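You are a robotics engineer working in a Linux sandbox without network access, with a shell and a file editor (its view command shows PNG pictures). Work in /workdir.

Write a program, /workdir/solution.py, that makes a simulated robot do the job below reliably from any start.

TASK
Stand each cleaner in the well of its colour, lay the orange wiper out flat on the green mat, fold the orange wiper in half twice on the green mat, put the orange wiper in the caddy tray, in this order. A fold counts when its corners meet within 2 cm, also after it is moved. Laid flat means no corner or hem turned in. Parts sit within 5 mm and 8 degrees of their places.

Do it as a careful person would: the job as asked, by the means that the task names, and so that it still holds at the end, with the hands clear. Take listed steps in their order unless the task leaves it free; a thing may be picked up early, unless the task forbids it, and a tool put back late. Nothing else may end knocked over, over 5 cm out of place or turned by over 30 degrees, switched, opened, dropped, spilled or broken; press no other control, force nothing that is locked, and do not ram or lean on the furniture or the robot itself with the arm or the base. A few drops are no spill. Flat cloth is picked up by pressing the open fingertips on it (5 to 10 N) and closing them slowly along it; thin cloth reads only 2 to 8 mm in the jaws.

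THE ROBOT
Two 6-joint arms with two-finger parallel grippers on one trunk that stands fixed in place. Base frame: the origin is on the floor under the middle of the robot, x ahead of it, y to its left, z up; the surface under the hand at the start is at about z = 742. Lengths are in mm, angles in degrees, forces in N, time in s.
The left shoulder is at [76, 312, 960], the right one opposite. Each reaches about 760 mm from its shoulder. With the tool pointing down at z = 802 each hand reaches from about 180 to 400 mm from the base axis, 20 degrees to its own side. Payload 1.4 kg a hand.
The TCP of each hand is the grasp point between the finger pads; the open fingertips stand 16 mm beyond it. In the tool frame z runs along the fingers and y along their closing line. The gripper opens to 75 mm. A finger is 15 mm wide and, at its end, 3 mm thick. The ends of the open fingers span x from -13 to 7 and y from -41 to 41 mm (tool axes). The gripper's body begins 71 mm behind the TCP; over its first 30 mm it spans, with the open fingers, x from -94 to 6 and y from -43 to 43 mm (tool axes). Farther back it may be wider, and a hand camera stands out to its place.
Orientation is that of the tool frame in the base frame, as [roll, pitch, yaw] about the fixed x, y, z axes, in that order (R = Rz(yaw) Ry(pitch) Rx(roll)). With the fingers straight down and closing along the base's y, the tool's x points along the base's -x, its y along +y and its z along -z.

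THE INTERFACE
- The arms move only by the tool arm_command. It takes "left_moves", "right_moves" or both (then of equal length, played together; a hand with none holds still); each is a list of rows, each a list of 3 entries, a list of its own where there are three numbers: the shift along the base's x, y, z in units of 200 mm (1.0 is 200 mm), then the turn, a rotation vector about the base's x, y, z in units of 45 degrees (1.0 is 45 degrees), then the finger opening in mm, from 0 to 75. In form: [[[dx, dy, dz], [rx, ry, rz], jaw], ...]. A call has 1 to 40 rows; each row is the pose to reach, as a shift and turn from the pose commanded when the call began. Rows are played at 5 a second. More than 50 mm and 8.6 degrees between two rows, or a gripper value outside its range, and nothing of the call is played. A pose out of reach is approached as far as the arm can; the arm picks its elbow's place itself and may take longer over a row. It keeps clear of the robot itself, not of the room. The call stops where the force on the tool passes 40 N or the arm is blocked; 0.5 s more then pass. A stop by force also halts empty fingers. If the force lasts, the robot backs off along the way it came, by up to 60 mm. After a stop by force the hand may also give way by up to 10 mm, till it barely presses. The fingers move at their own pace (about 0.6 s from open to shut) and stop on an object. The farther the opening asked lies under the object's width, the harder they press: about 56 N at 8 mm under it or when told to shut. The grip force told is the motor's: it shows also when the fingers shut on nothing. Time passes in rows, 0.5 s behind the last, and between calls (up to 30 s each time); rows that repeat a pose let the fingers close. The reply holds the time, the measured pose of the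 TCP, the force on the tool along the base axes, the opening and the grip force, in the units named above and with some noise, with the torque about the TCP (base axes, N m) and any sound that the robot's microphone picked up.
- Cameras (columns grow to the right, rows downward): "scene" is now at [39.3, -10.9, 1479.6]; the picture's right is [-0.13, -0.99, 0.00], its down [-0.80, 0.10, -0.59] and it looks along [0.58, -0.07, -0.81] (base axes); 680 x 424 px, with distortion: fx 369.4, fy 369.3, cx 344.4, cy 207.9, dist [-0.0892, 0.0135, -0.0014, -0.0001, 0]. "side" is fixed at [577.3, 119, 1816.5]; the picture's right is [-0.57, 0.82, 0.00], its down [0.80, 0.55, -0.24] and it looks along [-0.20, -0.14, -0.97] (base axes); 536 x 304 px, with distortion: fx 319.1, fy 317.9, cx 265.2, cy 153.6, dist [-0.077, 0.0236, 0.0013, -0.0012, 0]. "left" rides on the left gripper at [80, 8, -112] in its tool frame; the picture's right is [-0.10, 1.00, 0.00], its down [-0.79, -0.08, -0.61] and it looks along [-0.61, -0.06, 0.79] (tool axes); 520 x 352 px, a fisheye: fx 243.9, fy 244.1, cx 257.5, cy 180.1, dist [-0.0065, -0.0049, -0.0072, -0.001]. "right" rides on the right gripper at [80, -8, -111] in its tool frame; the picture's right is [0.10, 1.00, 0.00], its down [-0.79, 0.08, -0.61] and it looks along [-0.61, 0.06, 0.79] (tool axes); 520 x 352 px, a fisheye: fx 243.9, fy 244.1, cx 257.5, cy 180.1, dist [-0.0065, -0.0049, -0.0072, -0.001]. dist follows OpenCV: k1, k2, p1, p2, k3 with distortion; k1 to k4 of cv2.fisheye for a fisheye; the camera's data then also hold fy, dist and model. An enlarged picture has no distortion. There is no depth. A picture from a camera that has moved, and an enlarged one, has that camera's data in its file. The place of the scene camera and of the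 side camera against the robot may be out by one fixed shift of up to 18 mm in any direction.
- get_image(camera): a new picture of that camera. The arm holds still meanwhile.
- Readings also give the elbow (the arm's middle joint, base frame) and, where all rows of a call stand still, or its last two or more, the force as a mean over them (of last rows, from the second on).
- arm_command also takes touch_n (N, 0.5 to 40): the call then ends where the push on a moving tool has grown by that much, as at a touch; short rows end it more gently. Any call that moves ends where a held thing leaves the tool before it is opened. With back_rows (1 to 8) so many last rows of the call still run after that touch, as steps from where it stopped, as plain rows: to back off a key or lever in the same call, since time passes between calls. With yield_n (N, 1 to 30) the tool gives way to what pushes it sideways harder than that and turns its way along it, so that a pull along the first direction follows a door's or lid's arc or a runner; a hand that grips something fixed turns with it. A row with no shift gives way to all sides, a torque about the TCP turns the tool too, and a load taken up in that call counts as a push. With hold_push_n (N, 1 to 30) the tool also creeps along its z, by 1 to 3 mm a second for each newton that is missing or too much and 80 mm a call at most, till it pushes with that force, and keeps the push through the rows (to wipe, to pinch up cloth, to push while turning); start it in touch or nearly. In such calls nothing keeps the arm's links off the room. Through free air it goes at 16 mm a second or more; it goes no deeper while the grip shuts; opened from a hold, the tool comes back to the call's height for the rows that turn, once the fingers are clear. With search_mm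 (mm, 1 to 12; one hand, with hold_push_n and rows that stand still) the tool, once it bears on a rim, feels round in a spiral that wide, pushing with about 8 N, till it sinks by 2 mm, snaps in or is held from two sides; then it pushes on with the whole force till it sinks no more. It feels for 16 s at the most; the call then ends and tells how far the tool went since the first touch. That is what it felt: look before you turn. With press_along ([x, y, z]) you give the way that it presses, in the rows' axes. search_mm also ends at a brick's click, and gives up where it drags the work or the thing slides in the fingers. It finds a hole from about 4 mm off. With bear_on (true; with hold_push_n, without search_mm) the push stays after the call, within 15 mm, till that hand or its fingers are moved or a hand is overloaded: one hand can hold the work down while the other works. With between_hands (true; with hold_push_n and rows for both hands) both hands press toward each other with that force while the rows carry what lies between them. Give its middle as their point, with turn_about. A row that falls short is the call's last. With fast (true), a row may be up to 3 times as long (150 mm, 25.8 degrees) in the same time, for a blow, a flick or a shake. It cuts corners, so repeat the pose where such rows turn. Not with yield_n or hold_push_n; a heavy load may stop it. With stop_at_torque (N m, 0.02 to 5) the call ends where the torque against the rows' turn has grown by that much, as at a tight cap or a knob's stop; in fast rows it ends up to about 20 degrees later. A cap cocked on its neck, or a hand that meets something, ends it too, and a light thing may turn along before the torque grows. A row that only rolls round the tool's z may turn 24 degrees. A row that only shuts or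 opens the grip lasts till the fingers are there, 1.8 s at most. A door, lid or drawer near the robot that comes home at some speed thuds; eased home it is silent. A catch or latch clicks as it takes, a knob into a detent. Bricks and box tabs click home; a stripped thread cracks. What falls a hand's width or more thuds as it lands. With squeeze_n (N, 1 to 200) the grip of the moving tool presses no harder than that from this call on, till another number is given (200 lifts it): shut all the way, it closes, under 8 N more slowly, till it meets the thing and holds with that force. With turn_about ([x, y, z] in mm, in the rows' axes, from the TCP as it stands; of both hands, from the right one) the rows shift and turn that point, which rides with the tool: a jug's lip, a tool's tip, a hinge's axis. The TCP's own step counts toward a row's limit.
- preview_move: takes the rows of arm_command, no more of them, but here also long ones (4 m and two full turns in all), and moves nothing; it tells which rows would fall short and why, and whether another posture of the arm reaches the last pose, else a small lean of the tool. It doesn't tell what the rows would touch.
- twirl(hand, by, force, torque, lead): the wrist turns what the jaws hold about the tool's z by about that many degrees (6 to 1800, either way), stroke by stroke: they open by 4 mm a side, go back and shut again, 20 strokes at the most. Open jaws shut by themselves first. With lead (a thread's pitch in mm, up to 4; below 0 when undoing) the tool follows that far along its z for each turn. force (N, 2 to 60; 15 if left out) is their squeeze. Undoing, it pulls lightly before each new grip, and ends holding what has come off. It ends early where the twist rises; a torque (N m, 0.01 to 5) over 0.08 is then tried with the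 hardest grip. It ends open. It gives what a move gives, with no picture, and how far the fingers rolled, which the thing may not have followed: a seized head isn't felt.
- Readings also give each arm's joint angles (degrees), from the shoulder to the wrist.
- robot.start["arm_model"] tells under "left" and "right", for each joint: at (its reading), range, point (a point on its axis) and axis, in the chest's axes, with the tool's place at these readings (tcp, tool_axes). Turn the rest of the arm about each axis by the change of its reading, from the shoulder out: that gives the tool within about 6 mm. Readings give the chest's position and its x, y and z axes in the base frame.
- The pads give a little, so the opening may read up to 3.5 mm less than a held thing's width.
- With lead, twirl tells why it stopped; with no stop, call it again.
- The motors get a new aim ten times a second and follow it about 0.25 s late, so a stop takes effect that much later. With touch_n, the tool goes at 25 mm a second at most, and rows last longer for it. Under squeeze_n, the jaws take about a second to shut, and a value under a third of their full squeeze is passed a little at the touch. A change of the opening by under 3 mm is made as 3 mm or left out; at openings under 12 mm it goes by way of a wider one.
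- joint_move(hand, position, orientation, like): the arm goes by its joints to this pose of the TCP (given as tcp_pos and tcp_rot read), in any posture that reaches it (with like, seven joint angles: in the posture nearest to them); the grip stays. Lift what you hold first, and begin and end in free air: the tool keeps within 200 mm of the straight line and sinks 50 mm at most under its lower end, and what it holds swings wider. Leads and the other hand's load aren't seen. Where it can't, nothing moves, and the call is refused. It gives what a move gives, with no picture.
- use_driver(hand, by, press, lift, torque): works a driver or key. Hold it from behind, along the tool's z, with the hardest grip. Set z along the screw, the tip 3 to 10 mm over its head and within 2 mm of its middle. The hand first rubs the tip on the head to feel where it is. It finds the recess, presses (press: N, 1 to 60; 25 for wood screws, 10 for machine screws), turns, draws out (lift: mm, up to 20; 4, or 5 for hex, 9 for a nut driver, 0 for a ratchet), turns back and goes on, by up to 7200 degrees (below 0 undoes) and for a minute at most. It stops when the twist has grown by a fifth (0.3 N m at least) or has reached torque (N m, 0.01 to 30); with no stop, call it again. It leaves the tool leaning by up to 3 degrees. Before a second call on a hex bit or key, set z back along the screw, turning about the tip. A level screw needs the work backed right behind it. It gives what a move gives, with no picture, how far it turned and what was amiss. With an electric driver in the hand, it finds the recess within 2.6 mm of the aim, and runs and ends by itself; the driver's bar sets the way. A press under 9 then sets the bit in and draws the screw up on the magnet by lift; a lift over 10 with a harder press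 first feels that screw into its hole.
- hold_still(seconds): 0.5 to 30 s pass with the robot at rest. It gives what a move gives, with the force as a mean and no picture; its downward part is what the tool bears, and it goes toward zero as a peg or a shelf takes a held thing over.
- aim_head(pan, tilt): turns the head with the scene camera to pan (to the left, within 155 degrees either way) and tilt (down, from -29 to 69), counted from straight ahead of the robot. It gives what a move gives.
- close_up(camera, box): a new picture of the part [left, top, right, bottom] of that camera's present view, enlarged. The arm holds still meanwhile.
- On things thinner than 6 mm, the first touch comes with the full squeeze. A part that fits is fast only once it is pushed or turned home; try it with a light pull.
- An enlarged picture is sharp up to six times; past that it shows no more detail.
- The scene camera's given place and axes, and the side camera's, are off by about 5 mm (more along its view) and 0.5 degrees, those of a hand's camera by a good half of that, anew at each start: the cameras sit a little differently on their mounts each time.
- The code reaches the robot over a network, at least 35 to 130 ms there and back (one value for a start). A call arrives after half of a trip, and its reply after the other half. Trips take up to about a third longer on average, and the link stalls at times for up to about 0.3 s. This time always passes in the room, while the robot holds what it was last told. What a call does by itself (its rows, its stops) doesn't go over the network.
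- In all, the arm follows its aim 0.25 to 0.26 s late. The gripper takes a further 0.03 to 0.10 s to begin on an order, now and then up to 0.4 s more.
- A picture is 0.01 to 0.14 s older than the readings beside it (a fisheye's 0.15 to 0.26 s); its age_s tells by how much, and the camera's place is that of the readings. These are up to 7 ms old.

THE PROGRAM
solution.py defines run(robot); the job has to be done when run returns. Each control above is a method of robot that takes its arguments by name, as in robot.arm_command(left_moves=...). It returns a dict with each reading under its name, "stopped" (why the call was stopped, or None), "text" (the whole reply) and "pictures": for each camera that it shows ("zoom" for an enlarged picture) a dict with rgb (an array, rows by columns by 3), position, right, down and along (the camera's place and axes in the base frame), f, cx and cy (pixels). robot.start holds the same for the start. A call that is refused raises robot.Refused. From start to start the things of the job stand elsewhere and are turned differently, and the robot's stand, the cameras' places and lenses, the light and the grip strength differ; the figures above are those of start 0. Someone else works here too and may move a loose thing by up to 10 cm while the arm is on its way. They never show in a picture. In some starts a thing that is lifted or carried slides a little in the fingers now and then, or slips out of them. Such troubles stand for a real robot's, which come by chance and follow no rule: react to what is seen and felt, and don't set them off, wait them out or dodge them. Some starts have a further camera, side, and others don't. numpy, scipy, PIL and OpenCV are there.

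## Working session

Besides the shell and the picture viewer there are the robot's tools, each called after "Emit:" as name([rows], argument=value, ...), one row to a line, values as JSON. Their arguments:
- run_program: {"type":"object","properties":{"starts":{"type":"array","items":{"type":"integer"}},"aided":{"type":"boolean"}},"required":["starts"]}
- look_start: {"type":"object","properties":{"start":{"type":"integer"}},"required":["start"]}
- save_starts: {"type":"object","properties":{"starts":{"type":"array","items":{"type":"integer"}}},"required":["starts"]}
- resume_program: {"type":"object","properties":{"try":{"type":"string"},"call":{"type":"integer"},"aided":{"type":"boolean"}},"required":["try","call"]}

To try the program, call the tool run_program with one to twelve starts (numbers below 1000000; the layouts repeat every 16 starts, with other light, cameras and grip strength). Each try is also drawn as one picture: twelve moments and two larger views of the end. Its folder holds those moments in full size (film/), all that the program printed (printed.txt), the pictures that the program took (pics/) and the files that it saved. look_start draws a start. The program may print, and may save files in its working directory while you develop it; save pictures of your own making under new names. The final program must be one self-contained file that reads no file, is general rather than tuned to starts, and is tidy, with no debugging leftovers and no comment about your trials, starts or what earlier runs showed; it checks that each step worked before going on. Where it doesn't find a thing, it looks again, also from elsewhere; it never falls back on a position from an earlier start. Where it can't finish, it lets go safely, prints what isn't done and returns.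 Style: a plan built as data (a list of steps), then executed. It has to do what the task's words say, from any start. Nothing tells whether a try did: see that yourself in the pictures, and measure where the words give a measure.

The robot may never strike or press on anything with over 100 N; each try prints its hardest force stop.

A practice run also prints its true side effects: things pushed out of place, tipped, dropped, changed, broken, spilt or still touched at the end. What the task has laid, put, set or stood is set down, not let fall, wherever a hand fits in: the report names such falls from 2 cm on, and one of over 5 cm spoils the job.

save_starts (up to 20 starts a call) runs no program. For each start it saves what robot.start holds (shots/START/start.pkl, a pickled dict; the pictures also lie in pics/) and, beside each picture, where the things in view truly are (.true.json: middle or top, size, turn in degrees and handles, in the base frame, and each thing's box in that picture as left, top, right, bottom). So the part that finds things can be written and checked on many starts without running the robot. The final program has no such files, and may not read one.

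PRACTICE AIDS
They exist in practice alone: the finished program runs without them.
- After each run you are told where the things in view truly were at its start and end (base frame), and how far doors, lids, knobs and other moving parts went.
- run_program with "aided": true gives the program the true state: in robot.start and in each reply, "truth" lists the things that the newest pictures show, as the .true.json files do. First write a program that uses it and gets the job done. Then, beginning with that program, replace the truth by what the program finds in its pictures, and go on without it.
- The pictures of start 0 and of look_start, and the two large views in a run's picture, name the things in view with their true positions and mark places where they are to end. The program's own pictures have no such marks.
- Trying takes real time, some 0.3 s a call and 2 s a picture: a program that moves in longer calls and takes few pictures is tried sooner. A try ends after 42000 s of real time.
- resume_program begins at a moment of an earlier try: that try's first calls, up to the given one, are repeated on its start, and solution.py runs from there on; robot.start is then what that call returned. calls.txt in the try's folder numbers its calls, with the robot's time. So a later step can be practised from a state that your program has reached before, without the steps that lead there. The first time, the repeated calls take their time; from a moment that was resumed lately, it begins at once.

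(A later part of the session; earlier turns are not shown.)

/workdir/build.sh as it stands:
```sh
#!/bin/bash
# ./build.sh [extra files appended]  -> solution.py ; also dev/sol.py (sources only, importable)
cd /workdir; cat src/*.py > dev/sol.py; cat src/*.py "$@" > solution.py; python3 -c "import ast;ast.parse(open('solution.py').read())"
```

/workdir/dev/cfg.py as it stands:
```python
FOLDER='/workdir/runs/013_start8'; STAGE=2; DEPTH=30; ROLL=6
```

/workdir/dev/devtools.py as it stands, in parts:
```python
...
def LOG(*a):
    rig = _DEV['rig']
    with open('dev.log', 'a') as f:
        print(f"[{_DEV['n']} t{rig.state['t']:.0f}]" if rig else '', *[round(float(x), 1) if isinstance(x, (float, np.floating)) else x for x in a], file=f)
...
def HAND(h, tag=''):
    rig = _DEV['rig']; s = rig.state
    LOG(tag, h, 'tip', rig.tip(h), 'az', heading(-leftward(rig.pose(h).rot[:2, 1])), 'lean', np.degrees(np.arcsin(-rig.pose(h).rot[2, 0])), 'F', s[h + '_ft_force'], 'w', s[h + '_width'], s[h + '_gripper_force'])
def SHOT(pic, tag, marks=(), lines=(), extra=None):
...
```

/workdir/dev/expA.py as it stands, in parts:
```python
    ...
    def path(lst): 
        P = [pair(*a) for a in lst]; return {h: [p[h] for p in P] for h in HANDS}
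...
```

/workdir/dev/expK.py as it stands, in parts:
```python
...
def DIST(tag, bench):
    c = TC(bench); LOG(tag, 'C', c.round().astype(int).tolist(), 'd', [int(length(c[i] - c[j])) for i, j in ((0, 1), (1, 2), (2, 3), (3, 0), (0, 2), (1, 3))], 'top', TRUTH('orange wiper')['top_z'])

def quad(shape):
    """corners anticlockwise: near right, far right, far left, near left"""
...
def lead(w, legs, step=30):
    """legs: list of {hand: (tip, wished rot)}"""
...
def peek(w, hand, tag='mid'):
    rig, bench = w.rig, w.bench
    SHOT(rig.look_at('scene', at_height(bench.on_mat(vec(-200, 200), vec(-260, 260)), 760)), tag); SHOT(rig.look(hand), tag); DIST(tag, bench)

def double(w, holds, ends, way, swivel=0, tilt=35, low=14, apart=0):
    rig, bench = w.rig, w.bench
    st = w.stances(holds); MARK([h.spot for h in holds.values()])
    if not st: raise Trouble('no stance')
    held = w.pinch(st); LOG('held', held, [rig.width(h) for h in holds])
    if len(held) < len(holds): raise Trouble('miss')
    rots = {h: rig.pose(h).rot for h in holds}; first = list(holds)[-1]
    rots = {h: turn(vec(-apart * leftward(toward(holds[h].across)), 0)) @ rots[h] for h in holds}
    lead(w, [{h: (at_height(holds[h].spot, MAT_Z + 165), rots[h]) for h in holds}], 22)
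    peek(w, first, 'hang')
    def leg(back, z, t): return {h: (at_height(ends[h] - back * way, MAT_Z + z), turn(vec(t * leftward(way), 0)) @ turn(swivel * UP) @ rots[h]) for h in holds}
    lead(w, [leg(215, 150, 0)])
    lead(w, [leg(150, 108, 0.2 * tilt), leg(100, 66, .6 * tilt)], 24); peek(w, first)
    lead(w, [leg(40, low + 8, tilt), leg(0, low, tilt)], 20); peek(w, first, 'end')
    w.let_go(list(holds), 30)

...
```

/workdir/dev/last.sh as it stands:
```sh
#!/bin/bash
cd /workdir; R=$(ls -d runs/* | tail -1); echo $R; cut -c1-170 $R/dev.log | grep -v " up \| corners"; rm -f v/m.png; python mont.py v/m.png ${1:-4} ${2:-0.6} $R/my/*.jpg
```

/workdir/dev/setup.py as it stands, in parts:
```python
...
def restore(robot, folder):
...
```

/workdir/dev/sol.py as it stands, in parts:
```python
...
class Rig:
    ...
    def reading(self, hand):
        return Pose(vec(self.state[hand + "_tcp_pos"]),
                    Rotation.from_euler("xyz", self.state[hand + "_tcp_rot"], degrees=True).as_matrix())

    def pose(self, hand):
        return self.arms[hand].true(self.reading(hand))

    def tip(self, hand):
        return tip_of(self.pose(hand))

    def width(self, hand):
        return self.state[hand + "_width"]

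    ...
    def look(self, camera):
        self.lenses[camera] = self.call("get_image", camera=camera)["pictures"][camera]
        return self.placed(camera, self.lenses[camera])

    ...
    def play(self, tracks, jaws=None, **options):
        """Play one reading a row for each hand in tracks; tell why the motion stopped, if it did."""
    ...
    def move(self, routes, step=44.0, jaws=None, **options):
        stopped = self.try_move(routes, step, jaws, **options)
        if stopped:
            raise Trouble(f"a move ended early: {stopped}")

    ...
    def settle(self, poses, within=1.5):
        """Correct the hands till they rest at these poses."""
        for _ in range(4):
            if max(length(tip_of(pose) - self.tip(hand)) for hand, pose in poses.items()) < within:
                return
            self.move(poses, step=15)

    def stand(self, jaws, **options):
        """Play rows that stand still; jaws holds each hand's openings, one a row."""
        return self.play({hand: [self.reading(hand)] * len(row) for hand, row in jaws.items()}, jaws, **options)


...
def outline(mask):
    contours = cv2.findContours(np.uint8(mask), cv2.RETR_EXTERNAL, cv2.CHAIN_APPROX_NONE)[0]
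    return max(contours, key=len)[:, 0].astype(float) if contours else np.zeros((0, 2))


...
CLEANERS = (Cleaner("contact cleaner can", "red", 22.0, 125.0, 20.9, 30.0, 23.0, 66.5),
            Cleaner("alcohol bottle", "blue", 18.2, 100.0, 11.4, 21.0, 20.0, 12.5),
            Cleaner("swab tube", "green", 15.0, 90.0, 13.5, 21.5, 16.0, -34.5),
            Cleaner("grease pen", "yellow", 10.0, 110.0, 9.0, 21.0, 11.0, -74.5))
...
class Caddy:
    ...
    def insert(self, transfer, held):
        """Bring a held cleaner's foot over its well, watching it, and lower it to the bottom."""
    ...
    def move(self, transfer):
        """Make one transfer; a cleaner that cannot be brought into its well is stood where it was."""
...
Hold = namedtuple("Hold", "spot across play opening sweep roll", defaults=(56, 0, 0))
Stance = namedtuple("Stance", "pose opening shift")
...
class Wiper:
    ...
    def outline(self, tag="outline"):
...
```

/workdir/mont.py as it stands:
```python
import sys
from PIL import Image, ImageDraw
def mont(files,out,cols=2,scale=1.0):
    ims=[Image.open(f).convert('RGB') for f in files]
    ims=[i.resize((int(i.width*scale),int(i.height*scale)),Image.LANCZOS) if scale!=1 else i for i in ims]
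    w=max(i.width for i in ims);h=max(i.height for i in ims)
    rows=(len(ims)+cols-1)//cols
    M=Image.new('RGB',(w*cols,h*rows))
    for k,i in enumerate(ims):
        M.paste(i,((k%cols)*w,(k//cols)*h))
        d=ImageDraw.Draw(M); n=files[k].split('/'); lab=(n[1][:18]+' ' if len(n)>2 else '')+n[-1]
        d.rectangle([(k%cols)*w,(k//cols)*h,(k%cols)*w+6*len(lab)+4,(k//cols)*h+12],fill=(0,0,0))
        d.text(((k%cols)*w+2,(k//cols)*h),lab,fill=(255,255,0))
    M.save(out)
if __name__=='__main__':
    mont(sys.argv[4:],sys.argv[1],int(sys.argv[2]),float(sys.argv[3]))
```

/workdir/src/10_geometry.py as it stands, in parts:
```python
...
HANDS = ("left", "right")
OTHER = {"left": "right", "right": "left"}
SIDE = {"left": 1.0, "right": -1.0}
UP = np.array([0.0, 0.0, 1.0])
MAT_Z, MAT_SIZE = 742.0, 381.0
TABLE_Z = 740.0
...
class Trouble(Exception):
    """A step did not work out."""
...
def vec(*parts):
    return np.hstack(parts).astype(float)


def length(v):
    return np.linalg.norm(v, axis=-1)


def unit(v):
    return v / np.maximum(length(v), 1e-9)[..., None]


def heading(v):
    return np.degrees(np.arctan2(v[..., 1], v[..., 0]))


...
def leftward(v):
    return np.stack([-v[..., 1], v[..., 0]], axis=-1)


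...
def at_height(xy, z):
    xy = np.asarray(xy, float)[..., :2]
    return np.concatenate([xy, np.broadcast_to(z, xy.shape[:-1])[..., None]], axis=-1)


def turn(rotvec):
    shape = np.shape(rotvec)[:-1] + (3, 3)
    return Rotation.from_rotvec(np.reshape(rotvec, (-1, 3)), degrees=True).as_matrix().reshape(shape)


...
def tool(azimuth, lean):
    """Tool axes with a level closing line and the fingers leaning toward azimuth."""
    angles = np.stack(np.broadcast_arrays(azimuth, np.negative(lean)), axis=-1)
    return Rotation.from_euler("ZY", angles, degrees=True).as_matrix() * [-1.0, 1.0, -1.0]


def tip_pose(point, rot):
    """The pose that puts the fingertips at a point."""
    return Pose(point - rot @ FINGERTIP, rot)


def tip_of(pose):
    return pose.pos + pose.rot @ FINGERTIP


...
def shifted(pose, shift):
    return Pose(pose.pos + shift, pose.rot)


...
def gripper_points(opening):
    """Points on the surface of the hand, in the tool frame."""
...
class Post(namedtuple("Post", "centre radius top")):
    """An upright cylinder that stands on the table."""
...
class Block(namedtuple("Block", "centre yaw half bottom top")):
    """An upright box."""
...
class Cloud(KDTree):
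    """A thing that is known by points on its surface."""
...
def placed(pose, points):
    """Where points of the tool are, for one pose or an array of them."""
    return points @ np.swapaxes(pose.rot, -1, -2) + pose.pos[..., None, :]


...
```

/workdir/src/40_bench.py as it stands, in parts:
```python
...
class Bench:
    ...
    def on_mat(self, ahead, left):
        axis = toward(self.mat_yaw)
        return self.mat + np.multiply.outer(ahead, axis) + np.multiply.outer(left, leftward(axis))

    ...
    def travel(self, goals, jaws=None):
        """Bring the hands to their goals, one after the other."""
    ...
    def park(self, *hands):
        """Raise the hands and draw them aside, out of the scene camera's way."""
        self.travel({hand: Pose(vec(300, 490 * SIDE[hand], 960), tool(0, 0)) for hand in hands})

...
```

View /workdir/runs/023_start8/film.png

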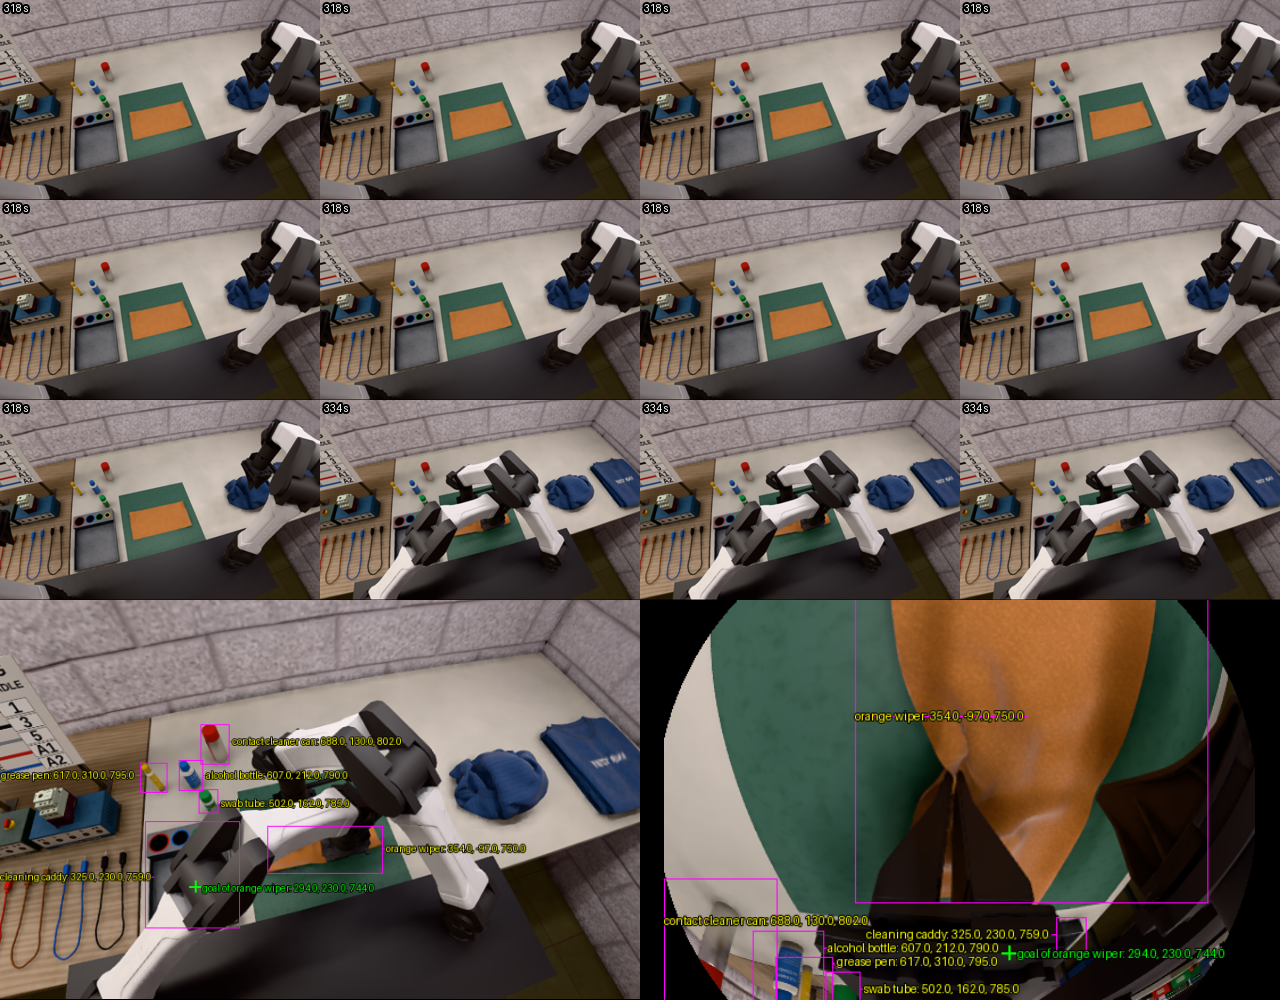

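```bash
cd /workdir && python - <<'E'
s=open('dev/expK.py').read()
head=s[:s.index('def double(')]
body='''
def pinch1(w, hand, hold, lift=4):
    rig, bench = w.rig, w.bench
    other = Cloud(placed(rig.pose(OTHER[hand]), gripper_points(rig.jaw[OTHER[hand]])))
    stance = w.stance(hand, hold, [other])
    if not stance: raise Trouble('no stance')
    bench.travel({hand: shifted(stance.pose, 26 * UP)}, {hand: stance.opening})
    rig.settle({hand: shifted(stance.pose, 13 * UP)}, within=1.5)
    rig.stand({hand: [stance.opening] * 8}, hold_push_n=PUSH, press_along=[0, 0, -1])
    HAND(hand, f'down {tip_of(stance.pose)}'); SHOT(rig.look(hand), 'down')
    for _ in range(3):
        jaws = rig.width(hand) * vec(np.linspace(1, 0, 8), 0, 0)
        track = [shifted(rig.reading(hand), stance.shift * (jaws[0] - jaw) / stance.opening) for jaw in jaws]
        if not rig.play({hand: track}, {hand: jaws}, hold_push_n=PUSH, press_along=[0, 0, -1]): break
    HAND(hand, 'shut'); SHOT(rig.look(hand), 'shut')

def run2(robot):
    rig, bench, w = restore(robot, FOLDER)
    for name, (ahead, left, half, top) in bench.NEIGHBOURS.items(): bench.things[name] = Block(bench.on_mat(ahead, left), 0, half, TABLE_Z, top)
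    for c in CLEANERS: bench.things['seat ' + c.name] = Post(bench.on_mat(64, 327 + c.seat), c.radius, 744 + c.height)
    q = quad(w.outline('half')); LOG('quad', q.round().tolist()); DIST('half', bench)
    a, b = (q[0] + q[3]) / 2, (q[1] + q[2]) / 2; u = unit(b - a); way = leftward(u)
    spots = dict(left=a + INSET * u, right=b - DEPTH * u)
    pinch1(w, 'right', Hold(spots['right'], heading(-u), 8, DEPTH + 16, 1, ROLL))
    rots = dict(right=turn(vec(OUT * way, 0)) @ rig.pose('right').rot)
    lead(w, [dict(right=(at_height(spots['right'], MAT_Z + 7), rots['right']))], 15); HAND('right', 'tilted')
    peek(w, 'right', 'hem')
    pinch1(w, 'left', Hold(spots['left'], heading(way), 8, 56))
    rots['left'] = rig.pose('left').rot
    lead(w, [{h: (at_height(spots[h], MAT_Z + 165), rots[h]) for h in HANDS}], 22)
    for h in HANDS: HAND(h, 'lifted')
    peek(w, 'right', 'hang'); SHOT(rig.look('left'), 'hang')
    half = length(spots['left'] - spots['right']) / 2; way = vec(0, 1); tilt = TILT; low = 14
    ends = {h: bench.on_mat(-20 - SIDE[h] * half, 130) for h in HANDS}
    def leg(back, z, t): return {h: (at_height(ends[h] - back * way, MAT_Z + z), turn(vec(t * leftward(way), 0)) @ rots[h]) for h in HANDS}
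    lead(w, [leg(215, 150, 0)])
    lead(w, [leg(150, 108, 0.2 * tilt), leg(100, 66, .6 * tilt)], 24); peek(w, 'right')
    lead(w, [leg(40, low + 8, tilt), leg(0, low, tilt)], 20); peek(w, 'right', 'end')
    rig.stand(dict.fromkeys(HANDS, [15, 30]))
    lead(w, [{h: (at_height(ends[h] + 25 * way, MAT_Z + 60), rig.pose(h).rot) for h in HANDS}], 25)
    bench.park(*HANDS)
    q = quad(w.outline('quarter')); LOG('quad', q.round().tolist()); DIST('quarter', bench)
'''
open('dev/expL.py','w').write(head+body)
E
echo "FOLDER='/workdir/runs/013_start8'; DEPTH=28; ROLL=6; INSET=8; OUT=28; PUSH=6; TILT=30" > dev/cfg.py; cat /tmp/dry/k.py; cat dev/fake.py
```

```text
import sys,time; sys.path[:0]=['/workdir','/workdir/dev']
import solution as S, numpy as np, os
from fake import Fake
from solution import *
if os.path.exists('dev.log'): os.remove('dev.log')
S.MARK=lambda *a:0; S.SHOT=lambda *a,**k:0; S.DIST=lambda *a:0; S.HAND=lambda *a:0
for st,mat in ((8,(360,-95)),(2,(410,-245)),(1,(360,-245)),(11,(360,-45)),(14,(410,-95))):
    r=Fake(st); rig=Rig(r); bench=Bench(rig); bench.mat=vec(mat); w=Wiper(bench); S._DEV['rig']=rig
    bench.things.update(caddy=Block(bench.on_mat(-35, 325), 0, (131, 100), 740, 778))
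    P={h:rig.pose(h) for h in HANDS}; J={h:75 for h in HANDS}; worst=[99,99,99]
    def check(h,p,R,j):
        P[h]=rig.arms[h].true(Pose(p,R)); J[h]=j; room=rig.arms[h].room(P[h]); c=clearance(P[h],gripper_points(j),bench.obstacles())
        g=KDTree(placed(P[OTHER[h]],gripper_points(J[OTHER[h]]))).query(placed(P[h],gripper_points(j)))[0].min()
        worst[:]=np.minimum(worst,[room,c,g])
    r.check=check
    def arm_command(_f=r.arm_command,**k):
        if 'left_moves' in k and 'right_moves' in k:
            r.check=None; p0={h:rig.reading(h) for h in HANDS}; out=_f(**k); r.check=check
            for rows in zip(k['left_moves'],k['right_moves']):
                for h,(d,t,j) in zip(HANDS,rows): P[h]=rig.arms[h].true(Pose(p0[h].pos+200*vec(d),turn(45*vec(t))@p0[h].rot)); J[h]=j
                for h,(d,t,j) in zip(HANDS,rows): check(h,p0[h].pos+200*vec(d),turn(45*vec(t))@p0[h].rot,j)
            return out
        return _f(**k)
    r.arm_command=arm_command
    S.restore=lambda *a:(rig,bench,w)
    def poly(pts):
        pts=bench.mat+np.array(pts,float); return Outline(np.vstack([np.linspace(a,b,int(length(b-a)/2),endpoint=False) for a,b in zip(pts,np.roll(pts,-1,0))]))
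    def rect(x0,x1,y0,y1): return poly([(x0,y0),(x1,y0),(x1,y1),(x0,y1)])
    def ol(tag):
        print('  ',tag,round(r.s['t']),'room/clear/gap',np.round(worst)); worst[:]=[99,99,99]
        return dict(flat=rect(-148,148,-148,148),half=rect(-85,60,-148,148),quarter=rect(-85,60,5,150))[tag]
    w.outline=ol
    t=time.time(); bench.park(*HANDS); print(mat)
    try: run2(r)
    except Trouble as e: print(e)
    print('cpu',time.time()-t)
"""kinematic dry run of solution.py with a fake robot (no vision)"""
import sys,pickle,numpy as np,os
from scipy.spatial.transform import Rotation as Rt
class Fake:
    class Refused(Exception): pass
    def __init__(s,start): 
        s.start=pickle.load(open(f'/workdir/shots/{start}/start.pkl','rb')); s.s={k:v for k,v in s.start.items() if k!='pictures'}; s.check=None
    def arm_command(s,**k):
        for h in ('left','right'):
            rows=k.get(h+'_moves')
            if not rows: continue
            p0=np.array(s.s[h+'_tcp_pos']); R0=Rt.from_euler('xyz',s.s[h+'_tcp_rot'],degrees=True); p,R=p0,R0
            for d,r,j in rows:
                pn=p0+200*np.array(d); Rn=Rt.from_rotvec(45*np.array(r),degrees=True)*R0
                if np.linalg.norm(pn-p)>50 or np.degrees((Rn*R.inv()).magnitude())>8.6: raise s.Refused('step')
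                p,R=pn,Rn
                if s.check: s.check(h,p,R.as_matrix(),j)
            s.s[h+'_tcp_pos']=list(p); s.s[h+'_tcp_rot']=list(R.as_euler('xyz',degrees=True)); s.s[h+'_width']=max(j,2)
        s.s['t']+=.5+len(rows or k.get('left_moves'))/5
        return dict(s.s,stopped=None,text='')
    def __getattr__(s,n): return lambda **k: dict(s.s,stopped=None,text='',pictures=dict(s.start['pictures'],zoom=s.start['pictures']['scene']))
```

```bash
cd /workdir && ./build.sh dev/devtools.py dev/setup.py dev/expL.py dev/cfg.py && cd /tmp/dry && python k.py
```

```text
(360, -95)
   half 5 room/clear/gap [ 7. 99. 99.]
   quarter 42 room/clear/gap [ 6. 17. 17.]
cpu 2.4133875370025635
(410, -245)
   half 3 room/clear/gap [12. 94. 99.]
   quarter 40 room/clear/gap [ 9.  7. 34.]
cpu 1.9310073852539062
(360, -245)
   half 3 room/clear/gap [15. 99. 99.]
   quarter 41 room/clear/gap [ 7.  6. 36.]
cpu 1.8770039081573486
(360, -45)
   half 4 room/clear/gap [13. 99. 99.]
   quarter 42 room/clear/gap [ 6. 25. 16.]
cpu 2.5627686977386475
(410, -95)
   half 5 room/clear/gap [14. 99. 99.]
   quarter 43 room/clear/gap [ 9.  7. 22.]
cpu 2.249971628189087
```

Emit:
resume_program(try="021_start8", call=160, aided=true)

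```text
start 8: the program ran to its end; ended at 333 s after 14 calls; force stops 0; side effects: wiper is still touched; picture: runs/024_start8/film.png
truly, at the start (base frame, mm): contact cleaner can middle [688.0, 130.0, 802.0], turned 134.0 degrees; alcohol bottle middle [607.0, 212.0, 790.0], turned -26.0 degrees; swab tube middle [502.0, 162.0, 785.0], turned -116.0 degrees; grease pen middle [617.0, 310.0, 795.0], turned -88.0 degrees; orange wiper middle [334.0, -63.0, 764.0], its own corners [[382.0, 26.0, 750.0], [389.0, -71.0, 743.0], [308.0, -124.0, 743.0], [319.0, 15.0, 789.0]], 21% lying open; green mat top [360.0, -95.0, 742.0], turned 90.0 degrees; caddy tray top [294.0, 230.0, 744.0], turned 90.0 degrees; cleaning caddy middle [325.0, 230.0, 759.0], turned -90.0 degrees; black plug middle [422.0, 407.0, 746.0], turned -90.0 degrees; black lead middle [294.0, 431.0, 743.0]; black plug middle [422.0, 455.0, 746.0], turned -90.0 degrees; blue plug middle [422.0, 509.0, 746.0], turned -90.0 degrees; blue lead middle [294.0, 533.0, 743.0]; blue plug middle [422.0, 557.0, 746.0], turned -90.0 degrees; brown plug middle [422.0, 611.0, 746.0], turned -90.0 degrees; brown lead middle [294.0, 635.0, 743.0]
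truly, at the end (base frame, mm): contact cleaner can middle [688.0, 130.0, 802.0], turned 134.0 degrees; alcohol bottle middle [607.0, 212.0, 790.0], turned -26.0 degrees; swab tube middle [502.0, 162.0, 785.0], turned -116.0 degrees; grease pen middle [617.0, 310.0, 795.0], turned -88.0 degrees; orange wiper middle [362.0, -96.0, 746.0], its own corners [[442.0, -228.0, 755.0], [442.0, 29.0, 743.0], [421.0, 50.0, 748.0], [420.0, -242.0, 743.0]], 48% lying open; green mat top [360.0, -95.0, 742.0], turned 90.0 degrees; caddy tray top [294.0, 230.0, 744.0], turned 90.0 degrees; cleaning caddy middle [325.0, 230.0, 759.0], turned -90.0 degrees; black plug middle [422.0, 407.0, 746.0], turned -90.0 degrees; black lead middle [294.0, 431.0, 743.0]
```

```bash
cd /workdir && dev/last.sh 4 0.6
```

```text
runs/024_start8
[1 t318] quad [[270.0, -233.0], [414.0, -232.0], [418.0, 60.0], [272.0, 61.0]]
[1 t318] half C [[414, -232, 757], [417, 60, 754], [411, 62, 753], [415, -233, 743]] d [292, 6, 295, 14, 294, 293] top 757.0
[4 t326] down [410.2 -85.8 744. ] right tip [410.  -86.2 747.7] az 89.9 lean -0.2 F [-2.4, 0.2, 6.8] w 43.3 0.1
[6 t328] shut right tip [408.3 -84.9 748.1] az 91.5 lean -0.1 F [5.8, 1.0, 9.6] w 3.8 11.3
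[8 t330] tilted right tip [402.  -87.4 746.5] az 93.3 lean 1.7 F [7.8, 0.4, 15.1] w 3.4 7.5
[10 t330] hem C [[437, -218, 755], [437, 39, 743], [416, 60, 748], [415, -232, 743]] d [257, 30, 292, 28, 278, 271] top 761.0
[11 t333]   text: left hand out of reach, approached as far as the arm can: row 11 (row 11: the arm would meet the other arm; short by 34.0 mm and 3.0 degrees)
[11 t333] TROUBLE a move ended early: the left hand fell short
[11 t333] end left tip [277.9  51.6 911.2] az -49.8 lean 0.5 F [-0.7, 1.3, -0.1] w 55.5 0.1
[11 t333] end right tip [402.1 -87.5 746.5] az 93.3 lean 1.7 F [9.1, 0.7, 16.7] w 3.4 7.7
```

View /workdir/v/m.png

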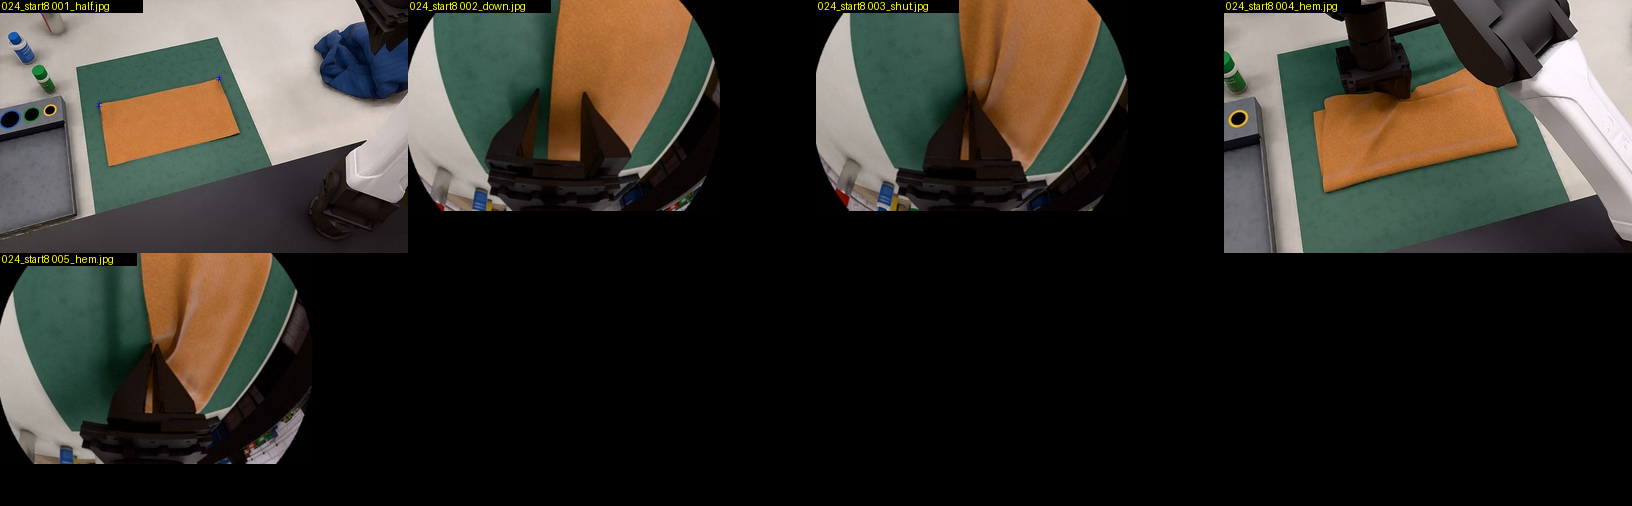

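```bash
cd /workdir && python - <<'E'
s=open('dev/expK.py').read()
head=s[:s.index('def double(')]
body='''
def ROLL_(rig, h): return np.degrees(np.arcsin(rig.pose(h).rot[2, 1]))
def press(rig, hand, opening, push=6, rows=8):
    rig.stand({hand: [opening] * rows}, hold_push_n=push, press_along=[0, 0, -1]); HAND(hand, f'down roll {ROLL_(rig, hand):.1f}')

def slide(rig, hand, shift, push=3):
    goal = rig.tip(hand)[:2] + shift; extra = 0
    for _ in range(4):
        left = (goal - rig.tip(hand)[:2]) @ unit(shift)
        if left < 2: break
        rig.play({hand: [shifted(rig.reading(hand), vec(unit(shift) * (left + 3) * k, 0)) for k in (.25, .5, .75, 1, 1)]}, hold_push_n=push, press_along=[0, 0, -1]); HAND(hand, f'slid roll {ROLL_(rig, hand):.1f}')

def shut(rig, hand, stance, push=6):
    for _ in range(3):
        jaws = rig.width(hand) * vec(np.linspace(1, 0, 8), 0, 0)
        track = [shifted(rig.reading(hand), stance.shift * (jaws[0] - jaw) / stance.opening) for jaw in jaws]
        if not rig.play({hand: track}, {hand: jaws}, hold_push_n=push, press_along=[0, 0, -1]): break
    HAND(hand, f'shut roll {ROLL_(rig, hand):.1f}'); SHOT(rig.look(hand), 'shut')

def run2(robot):
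    rig, bench, w = restore(robot, FOLDER)
    for name, (ahead, left, half, top) in bench.NEIGHBOURS.items(): bench.things[name] = Block(bench.on_mat(ahead, left), 0, half, TABLE_Z, top)
    for c in CLEANERS: bench.things['seat ' + c.name] = Post(bench.on_mat(64, 327 + c.seat), c.radius, 744 + c.height)
    q = quad(w.outline('half')); LOG('quad', q.round().tolist()); DIST('half', bench)
    a, b = (q[0] + q[3]) / 2, (q[1] + q[2]) / 2; u = unit(b - a); way = leftward(u)
    spots = dict(left=a + DEPTH * u, right=b - INSET * u)
    crease = w.stance('left', Hold(spots['left'], heading(u), 8, DEPTH + 12, 1, ROLL))
    hem = Stance(tip_pose(at_height(spots['right'], MAT_Z + 2), tool(heading(u), LEAN)), 54, np.zeros(3))
    bench.travel({'left': shifted(crease.pose, vec(BACK / 2 * u, 26))}, {'left': crease.opening})
    rig.settle({'left': shifted(crease.pose, vec(BACK / 2 * u, 13))}, within=1.5)
    press(rig, 'left', crease.opening, 3); slide(rig, 'left', -BACK * u)
    rig.move({'left': shifted(rig.pose('left'), 15 * UP)}, 15)
    peek(w, 'left', 'back')
    bench.travel({'right': shifted(hem.pose, 26 * UP)}, {'right': 54})
    rig.settle({'right': shifted(hem.pose, 10 * UP)}, within=1.0)
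    press(rig, 'right', 54); SHOT(rig.look('right'), 'down'); shut(rig, 'right', hem)
    rig.move({'right': shifted(rig.pose('right'), 10 * UP)}, 15); HAND('right', 'up'); DIST('pinched', bench)
    press(rig, 'left', crease.opening, 3); slide(rig, 'left', FORTH * u); SHOT(rig.look('left'), 'down'); DIST('undone', bench)
    shut(rig, 'left', crease)
    rots = {h: rig.pose(h).rot for h in HANDS}; spots['left'] = spots['left'] + (FORTH - BACK / 2) * u
    lead(w, [{h: (at_height(spots[h], MAT_Z + 165), rots[h]) for h in HANDS}], 22)
    for h in HANDS: HAND(h, 'lifted')
    peek(w, 'right', 'hang'); SHOT(rig.look('left'), 'hang')
    half = length(spots['left'] - spots['right']) / 2; way = vec(0, 1); tilt = TILT; low = 14
    ends = {h: bench.on_mat(-15 - SIDE[h] * half, 130) for h in HANDS}
    def leg(back, z, t): return {h: (at_height(ends[h] - back * way, MAT_Z + z), turn(vec(t * leftward(way), 0)) @ rots[h]) for h in HANDS}
    lead(w, [leg(215, 150, 0)])
    lead(w, [leg(150, 108, 0.2 * tilt), leg(100, 66, .6 * tilt)], 24); peek(w, 'right')
    lead(w, [leg(40, low + 8, tilt), leg(0, low, tilt)], 20); peek(w, 'right', 'end')
    rig.stand(dict.fromkeys(HANDS, [15, 30]))
    lead(w, [{h: (at_height(ends[h] + 25 * way, MAT_Z + 60), rig.pose(h).rot) for h in HANDS}], 25)
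    bench.park('right', 'left')
    q = quad(w.outline('quarter')); LOG('quad', q.round().tolist()); DIST('quarter', bench)
'''
open('dev/expL.py','w').write(head+body)
E
echo "FOLDER='/workdir/runs/013_start8'; DEPTH=30; ROLL=2; INSET=2; LEAN=-8; TILT=30; BACK=15; FORTH=12" > dev/cfg.py; ./build.sh dev/devtools.py dev/setup.py dev/expL.py dev/cfg.py && cd /tmp/dry && python k.py
```

```text
(360, -95)
   half 5 room/clear/gap [ 7. 99. 99.]
   quarter 48 room/clear/gap [ 9. 27.  6.]
cpu 1.9615938663482666
(410, -245)
   half 3 room/clear/gap [12. 94. 99.]
   quarter 46 room/clear/gap [ 4. 14.  2.]
cpu 3.1564090251922607
(360, -245)
   half 3 room/clear/gap [15. 99. 99.]
   quarter 46 room/clear/gap [-12.  14.   2.]
cpu 2.3406238555908203
(360, -45)
   half 4 room/clear/gap [13. 99. 99.]
   quarter 48 room/clear/gap [ 8. 34.  6.]
cpu 1.8502013683319092
(410, -95)
   half 5 room/clear/gap [14. 99. 99.]
   quarter 50 room/clear/gap [-6. 27.  6.]
cpu 2.3485636711120605
```

```bash
cd /workdir && echo "FOLDER='/workdir/runs/013_start8'; DEPTH=28; ROLL=2; INSET=3; LEAN=-14; TILT=30; BACK=14; FORTH=10" > dev/cfg.py; ./build.sh dev/devtools.py dev/setup.py dev/expL.py dev/cfg.py && cd /tmp/dry && python k.py | head -4
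```

```text
(360, -95)
   half 5 room/clear/gap [ 7. 99. 99.]
   quarter 48 room/clear/gap [ 5. 27. 20.]
cpu 1.7010893821716309
```

Emit:
resume_program(try="021_start8", call=160, aided=true)

```text
start 8: the program ran to its end; ended at 335 s after 14 calls; force stops 0; side effects: none; picture: runs/025_start8/film.png
truly, at the start (base frame, mm): contact cleaner can middle [688.0, 130.0, 802.0], turned 134.0 degrees; alcohol bottle middle [607.0, 212.0, 790.0], turned -26.0 degrees; swab tube middle [502.0, 162.0, 785.0], turned -116.0 degrees; grease pen middle [617.0, 310.0, 795.0], turned -88.0 degrees; orange wiper middle [334.0, -63.0, 764.0], its own corners [[382.0, 26.0, 750.0], [389.0, -71.0, 743.0], [308.0, -124.0, 743.0], [319.0, 15.0, 789.0]], 21% lying open; green mat top [360.0, -95.0, 742.0], turned 90.0 degrees; caddy tray top [294.0, 230.0, 744.0], turned 90.0 degrees; cleaning caddy middle [325.0, 230.0, 759.0], turned -90.0 degrees; black plug middle [422.0, 407.0, 746.0], turned -90.0 degrees; black lead middle [294.0, 431.0, 743.0]; black plug middle [422.0, 455.0, 746.0], turned -90.0 degrees; blue plug middle [422.0, 509.0, 746.0], turned -90.0 degrees; blue lead middle [294.0, 533.0, 743.0]; blue plug middle [422.0, 557.0, 746.0], turned -90.0 degrees; brown plug middle [422.0, 611.0, 746.0], turned -90.0 degrees; brown lead middle [294.0, 635.0, 743.0]
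truly, at the end (base frame, mm): contact cleaner can middle [688.0, 130.0, 802.0], turned 134.0 degrees; alcohol bottle middle [607.0, 212.0, 790.0], turned -26.0 degrees; swab tube middle [502.0, 162.0, 785.0], turned -116.0 degrees; grease pen middle [617.0, 310.0, 795.0], turned -88.0 degrees; orange wiper middle [352.0, -95.0, 744.0], its own corners [[419.0, -242.0, 757.0], [422.0, 50.0, 754.0], [416.0, 52.0, 753.0], [420.0, -243.0, 743.0]], 52% lying open; green mat top [360.0, -95.0, 742.0], turned 90.0 degrees; caddy tray top [294.0, 230.0, 744.0], turned 90.0 degrees; cleaning caddy middle [325.0, 230.0, 759.0], turned -90.0 degrees
```

```bash
cd /workdir && dev/last.sh 4 0.7
```

```text
runs/025_start8
[1 t318] quad [[270.0, -233.0], [414.0, -232.0], [418.0, 60.0], [272.0, 61.0]]
[1 t318] half C [[414, -232, 757], [417, 60, 754], [411, 62, 753], [415, -233, 743]] d [292, 6, 295, 14, 294, 293] top 757.0
[4 t326] down roll 1.7 left tip [286.1 -85.6 745.3] az -90.2 lean -0.1 F [-1.1, 3.6, 1.4] w 39.5 0.1
[5 t328] slid roll 5.2 left tip [282.7 -85.8 744.9] az -90.7 lean -0.2 F [6.0, -2.6, 5.2] w 39.1 0.1
[6 t329] slid roll 6.7 left tip [275.6 -86.1 745.6] az -91.0 lean -0.3 F [6.6, -2.4, 5.1] w 39.1 0.1
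[7 t331] slid roll 6.7 left tip [269.5 -86.6 745.8] az -91.2 lean -0.2 F [5.7, -3.0, 5.6] w 39.1 0.1
[10 t332] back C [[414, -232, 757], [417, 60, 754], [411, 62, 753], [415, -233, 743]] d [292, 6, 295, 14, 294, 293] top 757.0
[11 t335]   text: right hand out of reach, approached as far as the arm can: row 12 (row 12: the arm would meet the other arm; short by 15.0 mm and 0.0 degrees)
[11 t335] TROUBLE a move ended early: the right hand fell short
[11 t335] end left tip [250.3 -85.2 753.2] az -90.3 lean -0.4 F [1.5, -1.5, -1.2] w 39.5 0.1
[11 t335] end right tip [397.8 -97.2 803.5] az -0.1 lean -13.8 F [-4.8, -1.1, -0.1] w 53.6 0.1
```

View /workdir/v/m.png

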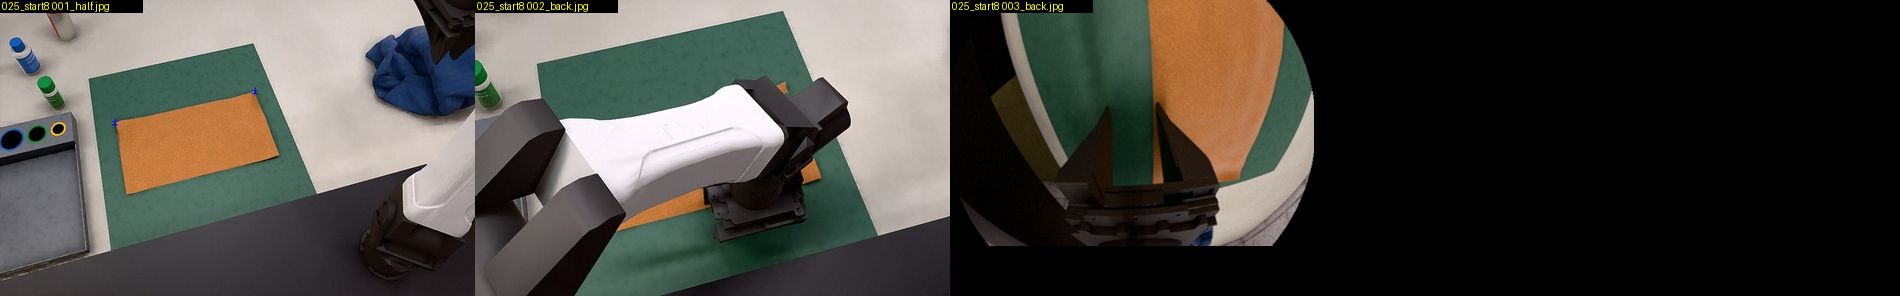

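```bash
cd /workdir; head -12 runs/021_start8/dev.log | cut -c1-200; python - <<'E'
import sys; sys.path.insert(0,'dev')
from sol import *
def gap(a,b,ja,jb): return KDTree(placed(a,gripper_points(ja))).query(placed(b,gripper_points(jb)))[0].min()
print(gap(tip_pose(vec(250.3,-85.2,753.2),tool(-90,0)),tip_pose(vec(397.8,-97.2,803.5),tool(0,-14)),40,54))
print(gap(tip_pose(vec(277.9,51.6,911),tool(-50,0)),tip_pose(vec(402,-87.5,746.5),turn(vec(0,34,0))@tool(90,0)),56,4))
print(gap(tip_pose(vec(283.9,-83,743),tool(-90,0)),tip_pose(vec(405.9,-83,748),turn(vec(0,3,0))@tool(90,0)),4,4))
for l in (20,25,30,35): print(l,gap(tip_pose(vec(380,65,744),tool(-90,l)),tip_pose(vec(380,-65,744),tool(90,l)),54,54))
E
grep -n "preview_move" dev/*.py | head -3; sed -n 1,101p dev/expG.py
```

```text
[1 t285] flat corners [[478, -224, 752], [485, 67, 743], [196, 77, 746], [190, -219, 756]] top 756.0 open 1.0 area 0.93
[1 t285] quad [[188.0, -218.0], [476.0, -223.0], [482.0, 64.0], [190.0, 74.0]]
[1 t285] flat C [[478, -224, 752], [485, 67, 743], [196, 77, 746], [190, -219, 756]] d [291, 289, 296, 288, 412, 411] top 756.0
[4 t292] down [335.9  58.9 744. ] left tip [335.5  58.3 743.6] az -90.2 lean -0.2 F [1.1, -1.0, 11.1] w 51.7 0.1
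[4 t292] down [ 332.1 -210.7  744. ] right tip [ 332.  -211.5  745.7] az 89.9 lean -0.3 F [-1.8, 1.3, 8.5] w 52.1 0.1
[5 t294]   stop: stopped in row 3 (left hand): the held thing left the tool; the commanded pose is now the measured one
[6 t301] shut left tip [335.6  60.1 743.7] az -90.1 lean -0.7 F [2.2, -2.3, 8.2] w 2.7 17.8
[6 t301] shut right tip [ 334.  -212.9  745.9] az 90.2 lean -1.0 F [-1.1, 0.7, 10.1] w 2.7 16.8
[7 t303] up left tip [333.9  59.2 768.2] az -90.3 lean -0.6 F [-0.1, 0.0, -1.3] w 2.7 18.2
[7 t303] up right tip [ 331.3 -213.1  772.9] az 90.2 lean -0.9 F [0.3, 1.0, -2.2] w 2.7 16.5
[7 t303] held ['left', 'right'] [2.7, 2.7]
[10 t305] hang C [[332, -218, 770], [326, 68, 774], [315, 70, 777], [304, -217, 777]] d [286, 11, 287, 28, 288, 285] top 919.0
45.83643679380502
115.73132335370347
34.99171982191763
20 1.3428181703802977
25 16.12284058325298
30 34.45517328095664
35 53.5146598015359
dev/expB.py:21:            print(rig.call('preview_move', left_moves=[[[-.3, .9, -.2], [0, 0, -1], 0]])['text'])
dev/expE.py:19:        try: r = robot.preview_move(**{h + '_moves': rows(h, pre[h] + tr[h]) for h in HANDS}); t = r['text']
dev/expE.py:28:        try: r = robot.preview_move(**{h + '_moves': rows(h, pre + tr)}); t = r['text']

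def P3(bench, x, y, z): return at_height(bench.on_mat(x, y), MAT_Z + z)
def TC(bench): return np.array(TRUTH('orange wiper')['own_corners']) - vec(TRUTH('green mat')['top'])

def drag(w, shape):
    rig, bench = w.rig, w.bench; X = 365 - bench.mat[0]; b = shape.points; c = shape.middle
    free = np.min([length(b - p) for p in w.last_held], axis=0) if w.last_held else length(b - c) - .5 * np.maximum(b[:, 0] - c[0], 0)
    k = np.argmax(free + .3 * np.clip(shape.bend, 0, 90) - 2 * np.maximum(215 - b[:, 0], 0))
    st = w.stances({'right': Hold(b[k] + shape.inward(k) * 20, heading(shape.inward(k)), 60)})
    if not st: raise Trouble('no stance')
    MARK([b[k]]); left = c[1] < bench.mat[1] - 110
    if w.pinch(st):
        path = [(-320, 420), (-210, 370), (160, 40), (172, 18)] if left else [(170, 410), (60, 360), (-305, 40), (-320, 18)]
        w.carry({'right': [at_height(rig.tip('right'), 950), P3(bench, X, *path[0])]})
        w.carry({'right': [P3(bench, X, *p) for p in path[1:]]})
    w.let_go(['right'])

def corner_hold(shape, k, other, G):
    c, u, v = shape.vertex(k)
    if abs(v @ unit(other - c)) > abs(u @ unit(other - c)): u, v = v, u
    d = unit(u + v)
    return {0: Hold(c + 14 * d, heading(d), 30, 56, 0), 1: Hold(c + 22 * d, heading(d) + 90, 12, 46, 0), 2: Hold(c + 34 * u + 8 * v, heading(u), 12, 50, 1),
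            3: Hold(c + 11 * u + 24 * v, heading(v), 12, 46, 1), 4: Hold(c + 30 * d, heading(d), 12, 46, 1)}[G]

def pairs(w, shape, G):
    found = []
    for k, flaw in shape.corners():
        free = min([280] + [length(shape[k] - p) for p in w.last_held])
        for way in (1, -1):
            end, worth = shape.straight_from(k, way)
            free2 = min([280] + [length(shape[end] - p) for p in w.last_held]); skew = abs(wrap(heading(shape[end] - shape[k]) - 90, 180))
            found.append((0.3 * worth + 0.2 * free + 0.12 * free2 - flaw - 0.15 * skew, k, end, flaw, worth, free))
    for score, k, end, flaw, worth, free in sorted(found, reverse=True):
        if score < 60: break
        along = unit(shape[end] - shape[k]); holds = []
        for j, o in ((k, end), (end, k)):
            if shape.bend[j] > 45: holds.append(corner_hold(shape, j, shape[o], G))
            else: holds.append(Hold(shape[j] + 8 * shape.inward(j) - (25 if shape.bend[j] < -10 else 0) * along, heading(along) + 90, 45))
        if length(holds[0].spot - holds[1].spot) < 95: continue
        holds.sort(key=lambda h: -h.spot[1])
        for order in (holds, holds[::-1]):
            line = heading(order[0].spot - order[1].spot)
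            st = abs(wrap(line - 90)) < 85 and w.stances(dict(zip(HANDS, order)))
            if st:
                LOG('PAIR score', score, 'flaw', flaw, 'worth', worth, 'free', free, 'len', length(shape[end] - shape[k]), 'bend', shape.bend[k], shape.bend[end], 'line', line)
                MARK([h.spot for h in holds]); return st

def lay(w, st, G, R, flip, watch):
    rig, bench = w.rig, w.bench; X = lambda x: x - bench.mat[0]; c0 = TC(bench)
    ids = [np.argmin(length(c0[:, :2] + bench.mat - (tip_of(st[h].pose) + st[h].shift)[:2])) for h in HANDS]
    body = np.sign(c0[:, 0].mean() + bench.mat[0] - np.mean([st[h].pose.pos[0] for h in HANDS]))
    held = w.pinch(st)
    if len(held) < 2:
        LOG('MISS', held); rig.move({h: shifted(rig.pose(h), -12 * UP) for h in HANDS}); w.let_go(HANDS); w.last_held = []; return
    def both(lst, az=None, step=36):
        w.carry({h: [P3(bench, x, y + SIDE[h] * gap / 2, z) for x, y, gap, z in lst] for h in HANDS}, az, step)
    gap = length(rig.tip('left') - rig.tip('right')); turned = wrap(90 - heading(rig.tip('left') - rig.tip('right')))
    now = {h: heading(-leftward(rig.pose(h).rot[:2, 1])) + turned for h in HANDS}
    way = -1 if G == 0 else (body if flip else -body)
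    az = {'left': -85, 'right': 85 if now['right'] > -10 else -85}
    if G in (1, 2): az = {h: np.clip(now[h], -100, 70) for h in HANDS} if G == 2 or not flip else {h: -now[h] if abs(now[h]) < 60 else now[h] for h in HANDS}
    w.carry({h: [at_height(rig.tip(h), MAT_Z + 120)] for h in HANDS})
    top = np.hypot(285, max(265 - gap, 0)) + 20
    both([(X(430), max(125 - gap / 2, 0), gap - 8, top)], az)
    gap = w.stretch() - 3; y = max(125 - gap / 2, 0); depth = np.hypot(280, max(265 - gap, 0)); ws = [rig.width(h) for h in HANDS]
    start = min(215, X(600)) if way < 0 else max(-200, X(215)); end = 140 if way > 0 else -140 if gap > 220 else max(-140, X(262))
    both([(start, y, gap, depth + 10)], step=25); rig.wait(.8); SHOT(rig.look('scene'), 'hang'); LOG('hang', rig.tip('left') - vec(bench.mat, 742), TC(bench).round().tolist())
    h = {1: 24, 2: 12, 3: 12}[R]
    path = [(start + 55 * way, y, gap, depth - 15), (end - 35 * way, y, gap, h + 16), (end, y, gap, h)]
    if watch:
        for p in [path[0]] + list(np.linspace(path[0], path[1], 6)[1:]) + [path[2]]:
            both([p], step=24); SHOT(rig.look('right'), 'watch'); LOG('watch', rig.tip('left') - vec(bench.mat, 742), TC(bench).round().tolist())
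    else: both(path, step=26)
    c1 = TC(bench); tips = [rig.tip(h) - vec(bench.mat, 742) for h in HANDS]
    if R == 2 and G:
        rig.stand(dict.fromkeys(HANDS, vec([0] * 7, np.linspace(0, 50, 8), 50)), hold_push_n=4, press_along=[0, 0, -1])
        rig.move({h: shifted(rig.pose(h), 30 * UP) for h in HANDS}, step=15); w.let_go(HANDS, 50)
    elif R == 3 and G:
        rig.try_move({h: shifted(rig.pose(h), vec(way * 18, SIDE[h] * 20, 0)) for h in HANDS}, step=8, jaws=dict.fromkeys(HANDS, 16)); w.let_go(HANDS, 16)
    else: w.let_go(HANDS, 45)
    return dict(ids=ids, way=way, gap=gap, ws=ws, tips=tips, c1=c1, c0=c0)

def run2(robot):
    rig, bench, w = setup(robot); rng = np.random.default_rng(START + 50); last = None; trials = []; watched = False
    for step in range(16):
        shape = w.outline(f's{step}' + (f' G{last["G"]}R{last["R"]}F{last["flip"]}' if last and last['G'] else ''))
        if last: last.update(c2=TC(bench), open=TRUTH('orange wiper')['lies_open'], step=step); trials.append(last); KEEP('trials', trials); last = None
        if rig.state['t'] > 370: break
        G = rng.choice([1, 2, 3, 3, 4, 4]) if shape.share > .66 else 0; R = rng.choice([1, 2, 3]) if G else 1; flip = rng.choice([0, 1])
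        try:
            st = step and pairs(w, shape, G)
            if st:
                watch = G and not watched and START % 3 == 0; watched = watched or watch
                last = lay(w, st, G, R, flip, watch)
                if last: last.update(G=G, R=R, flip=flip, share=shape.share)
            else: drag(w, shape)
        except Trouble as e:
            LOG('TROUBLE', e); HAND('left'); HAND('right')
            held = w.holding()
            if held: rig.try_move({h: bench.aloft(h, at_height(rig.tip(h), 790), rig.pose(h).rot) for h in held})
            w.let_go(HANDS); w.last_held = []
```

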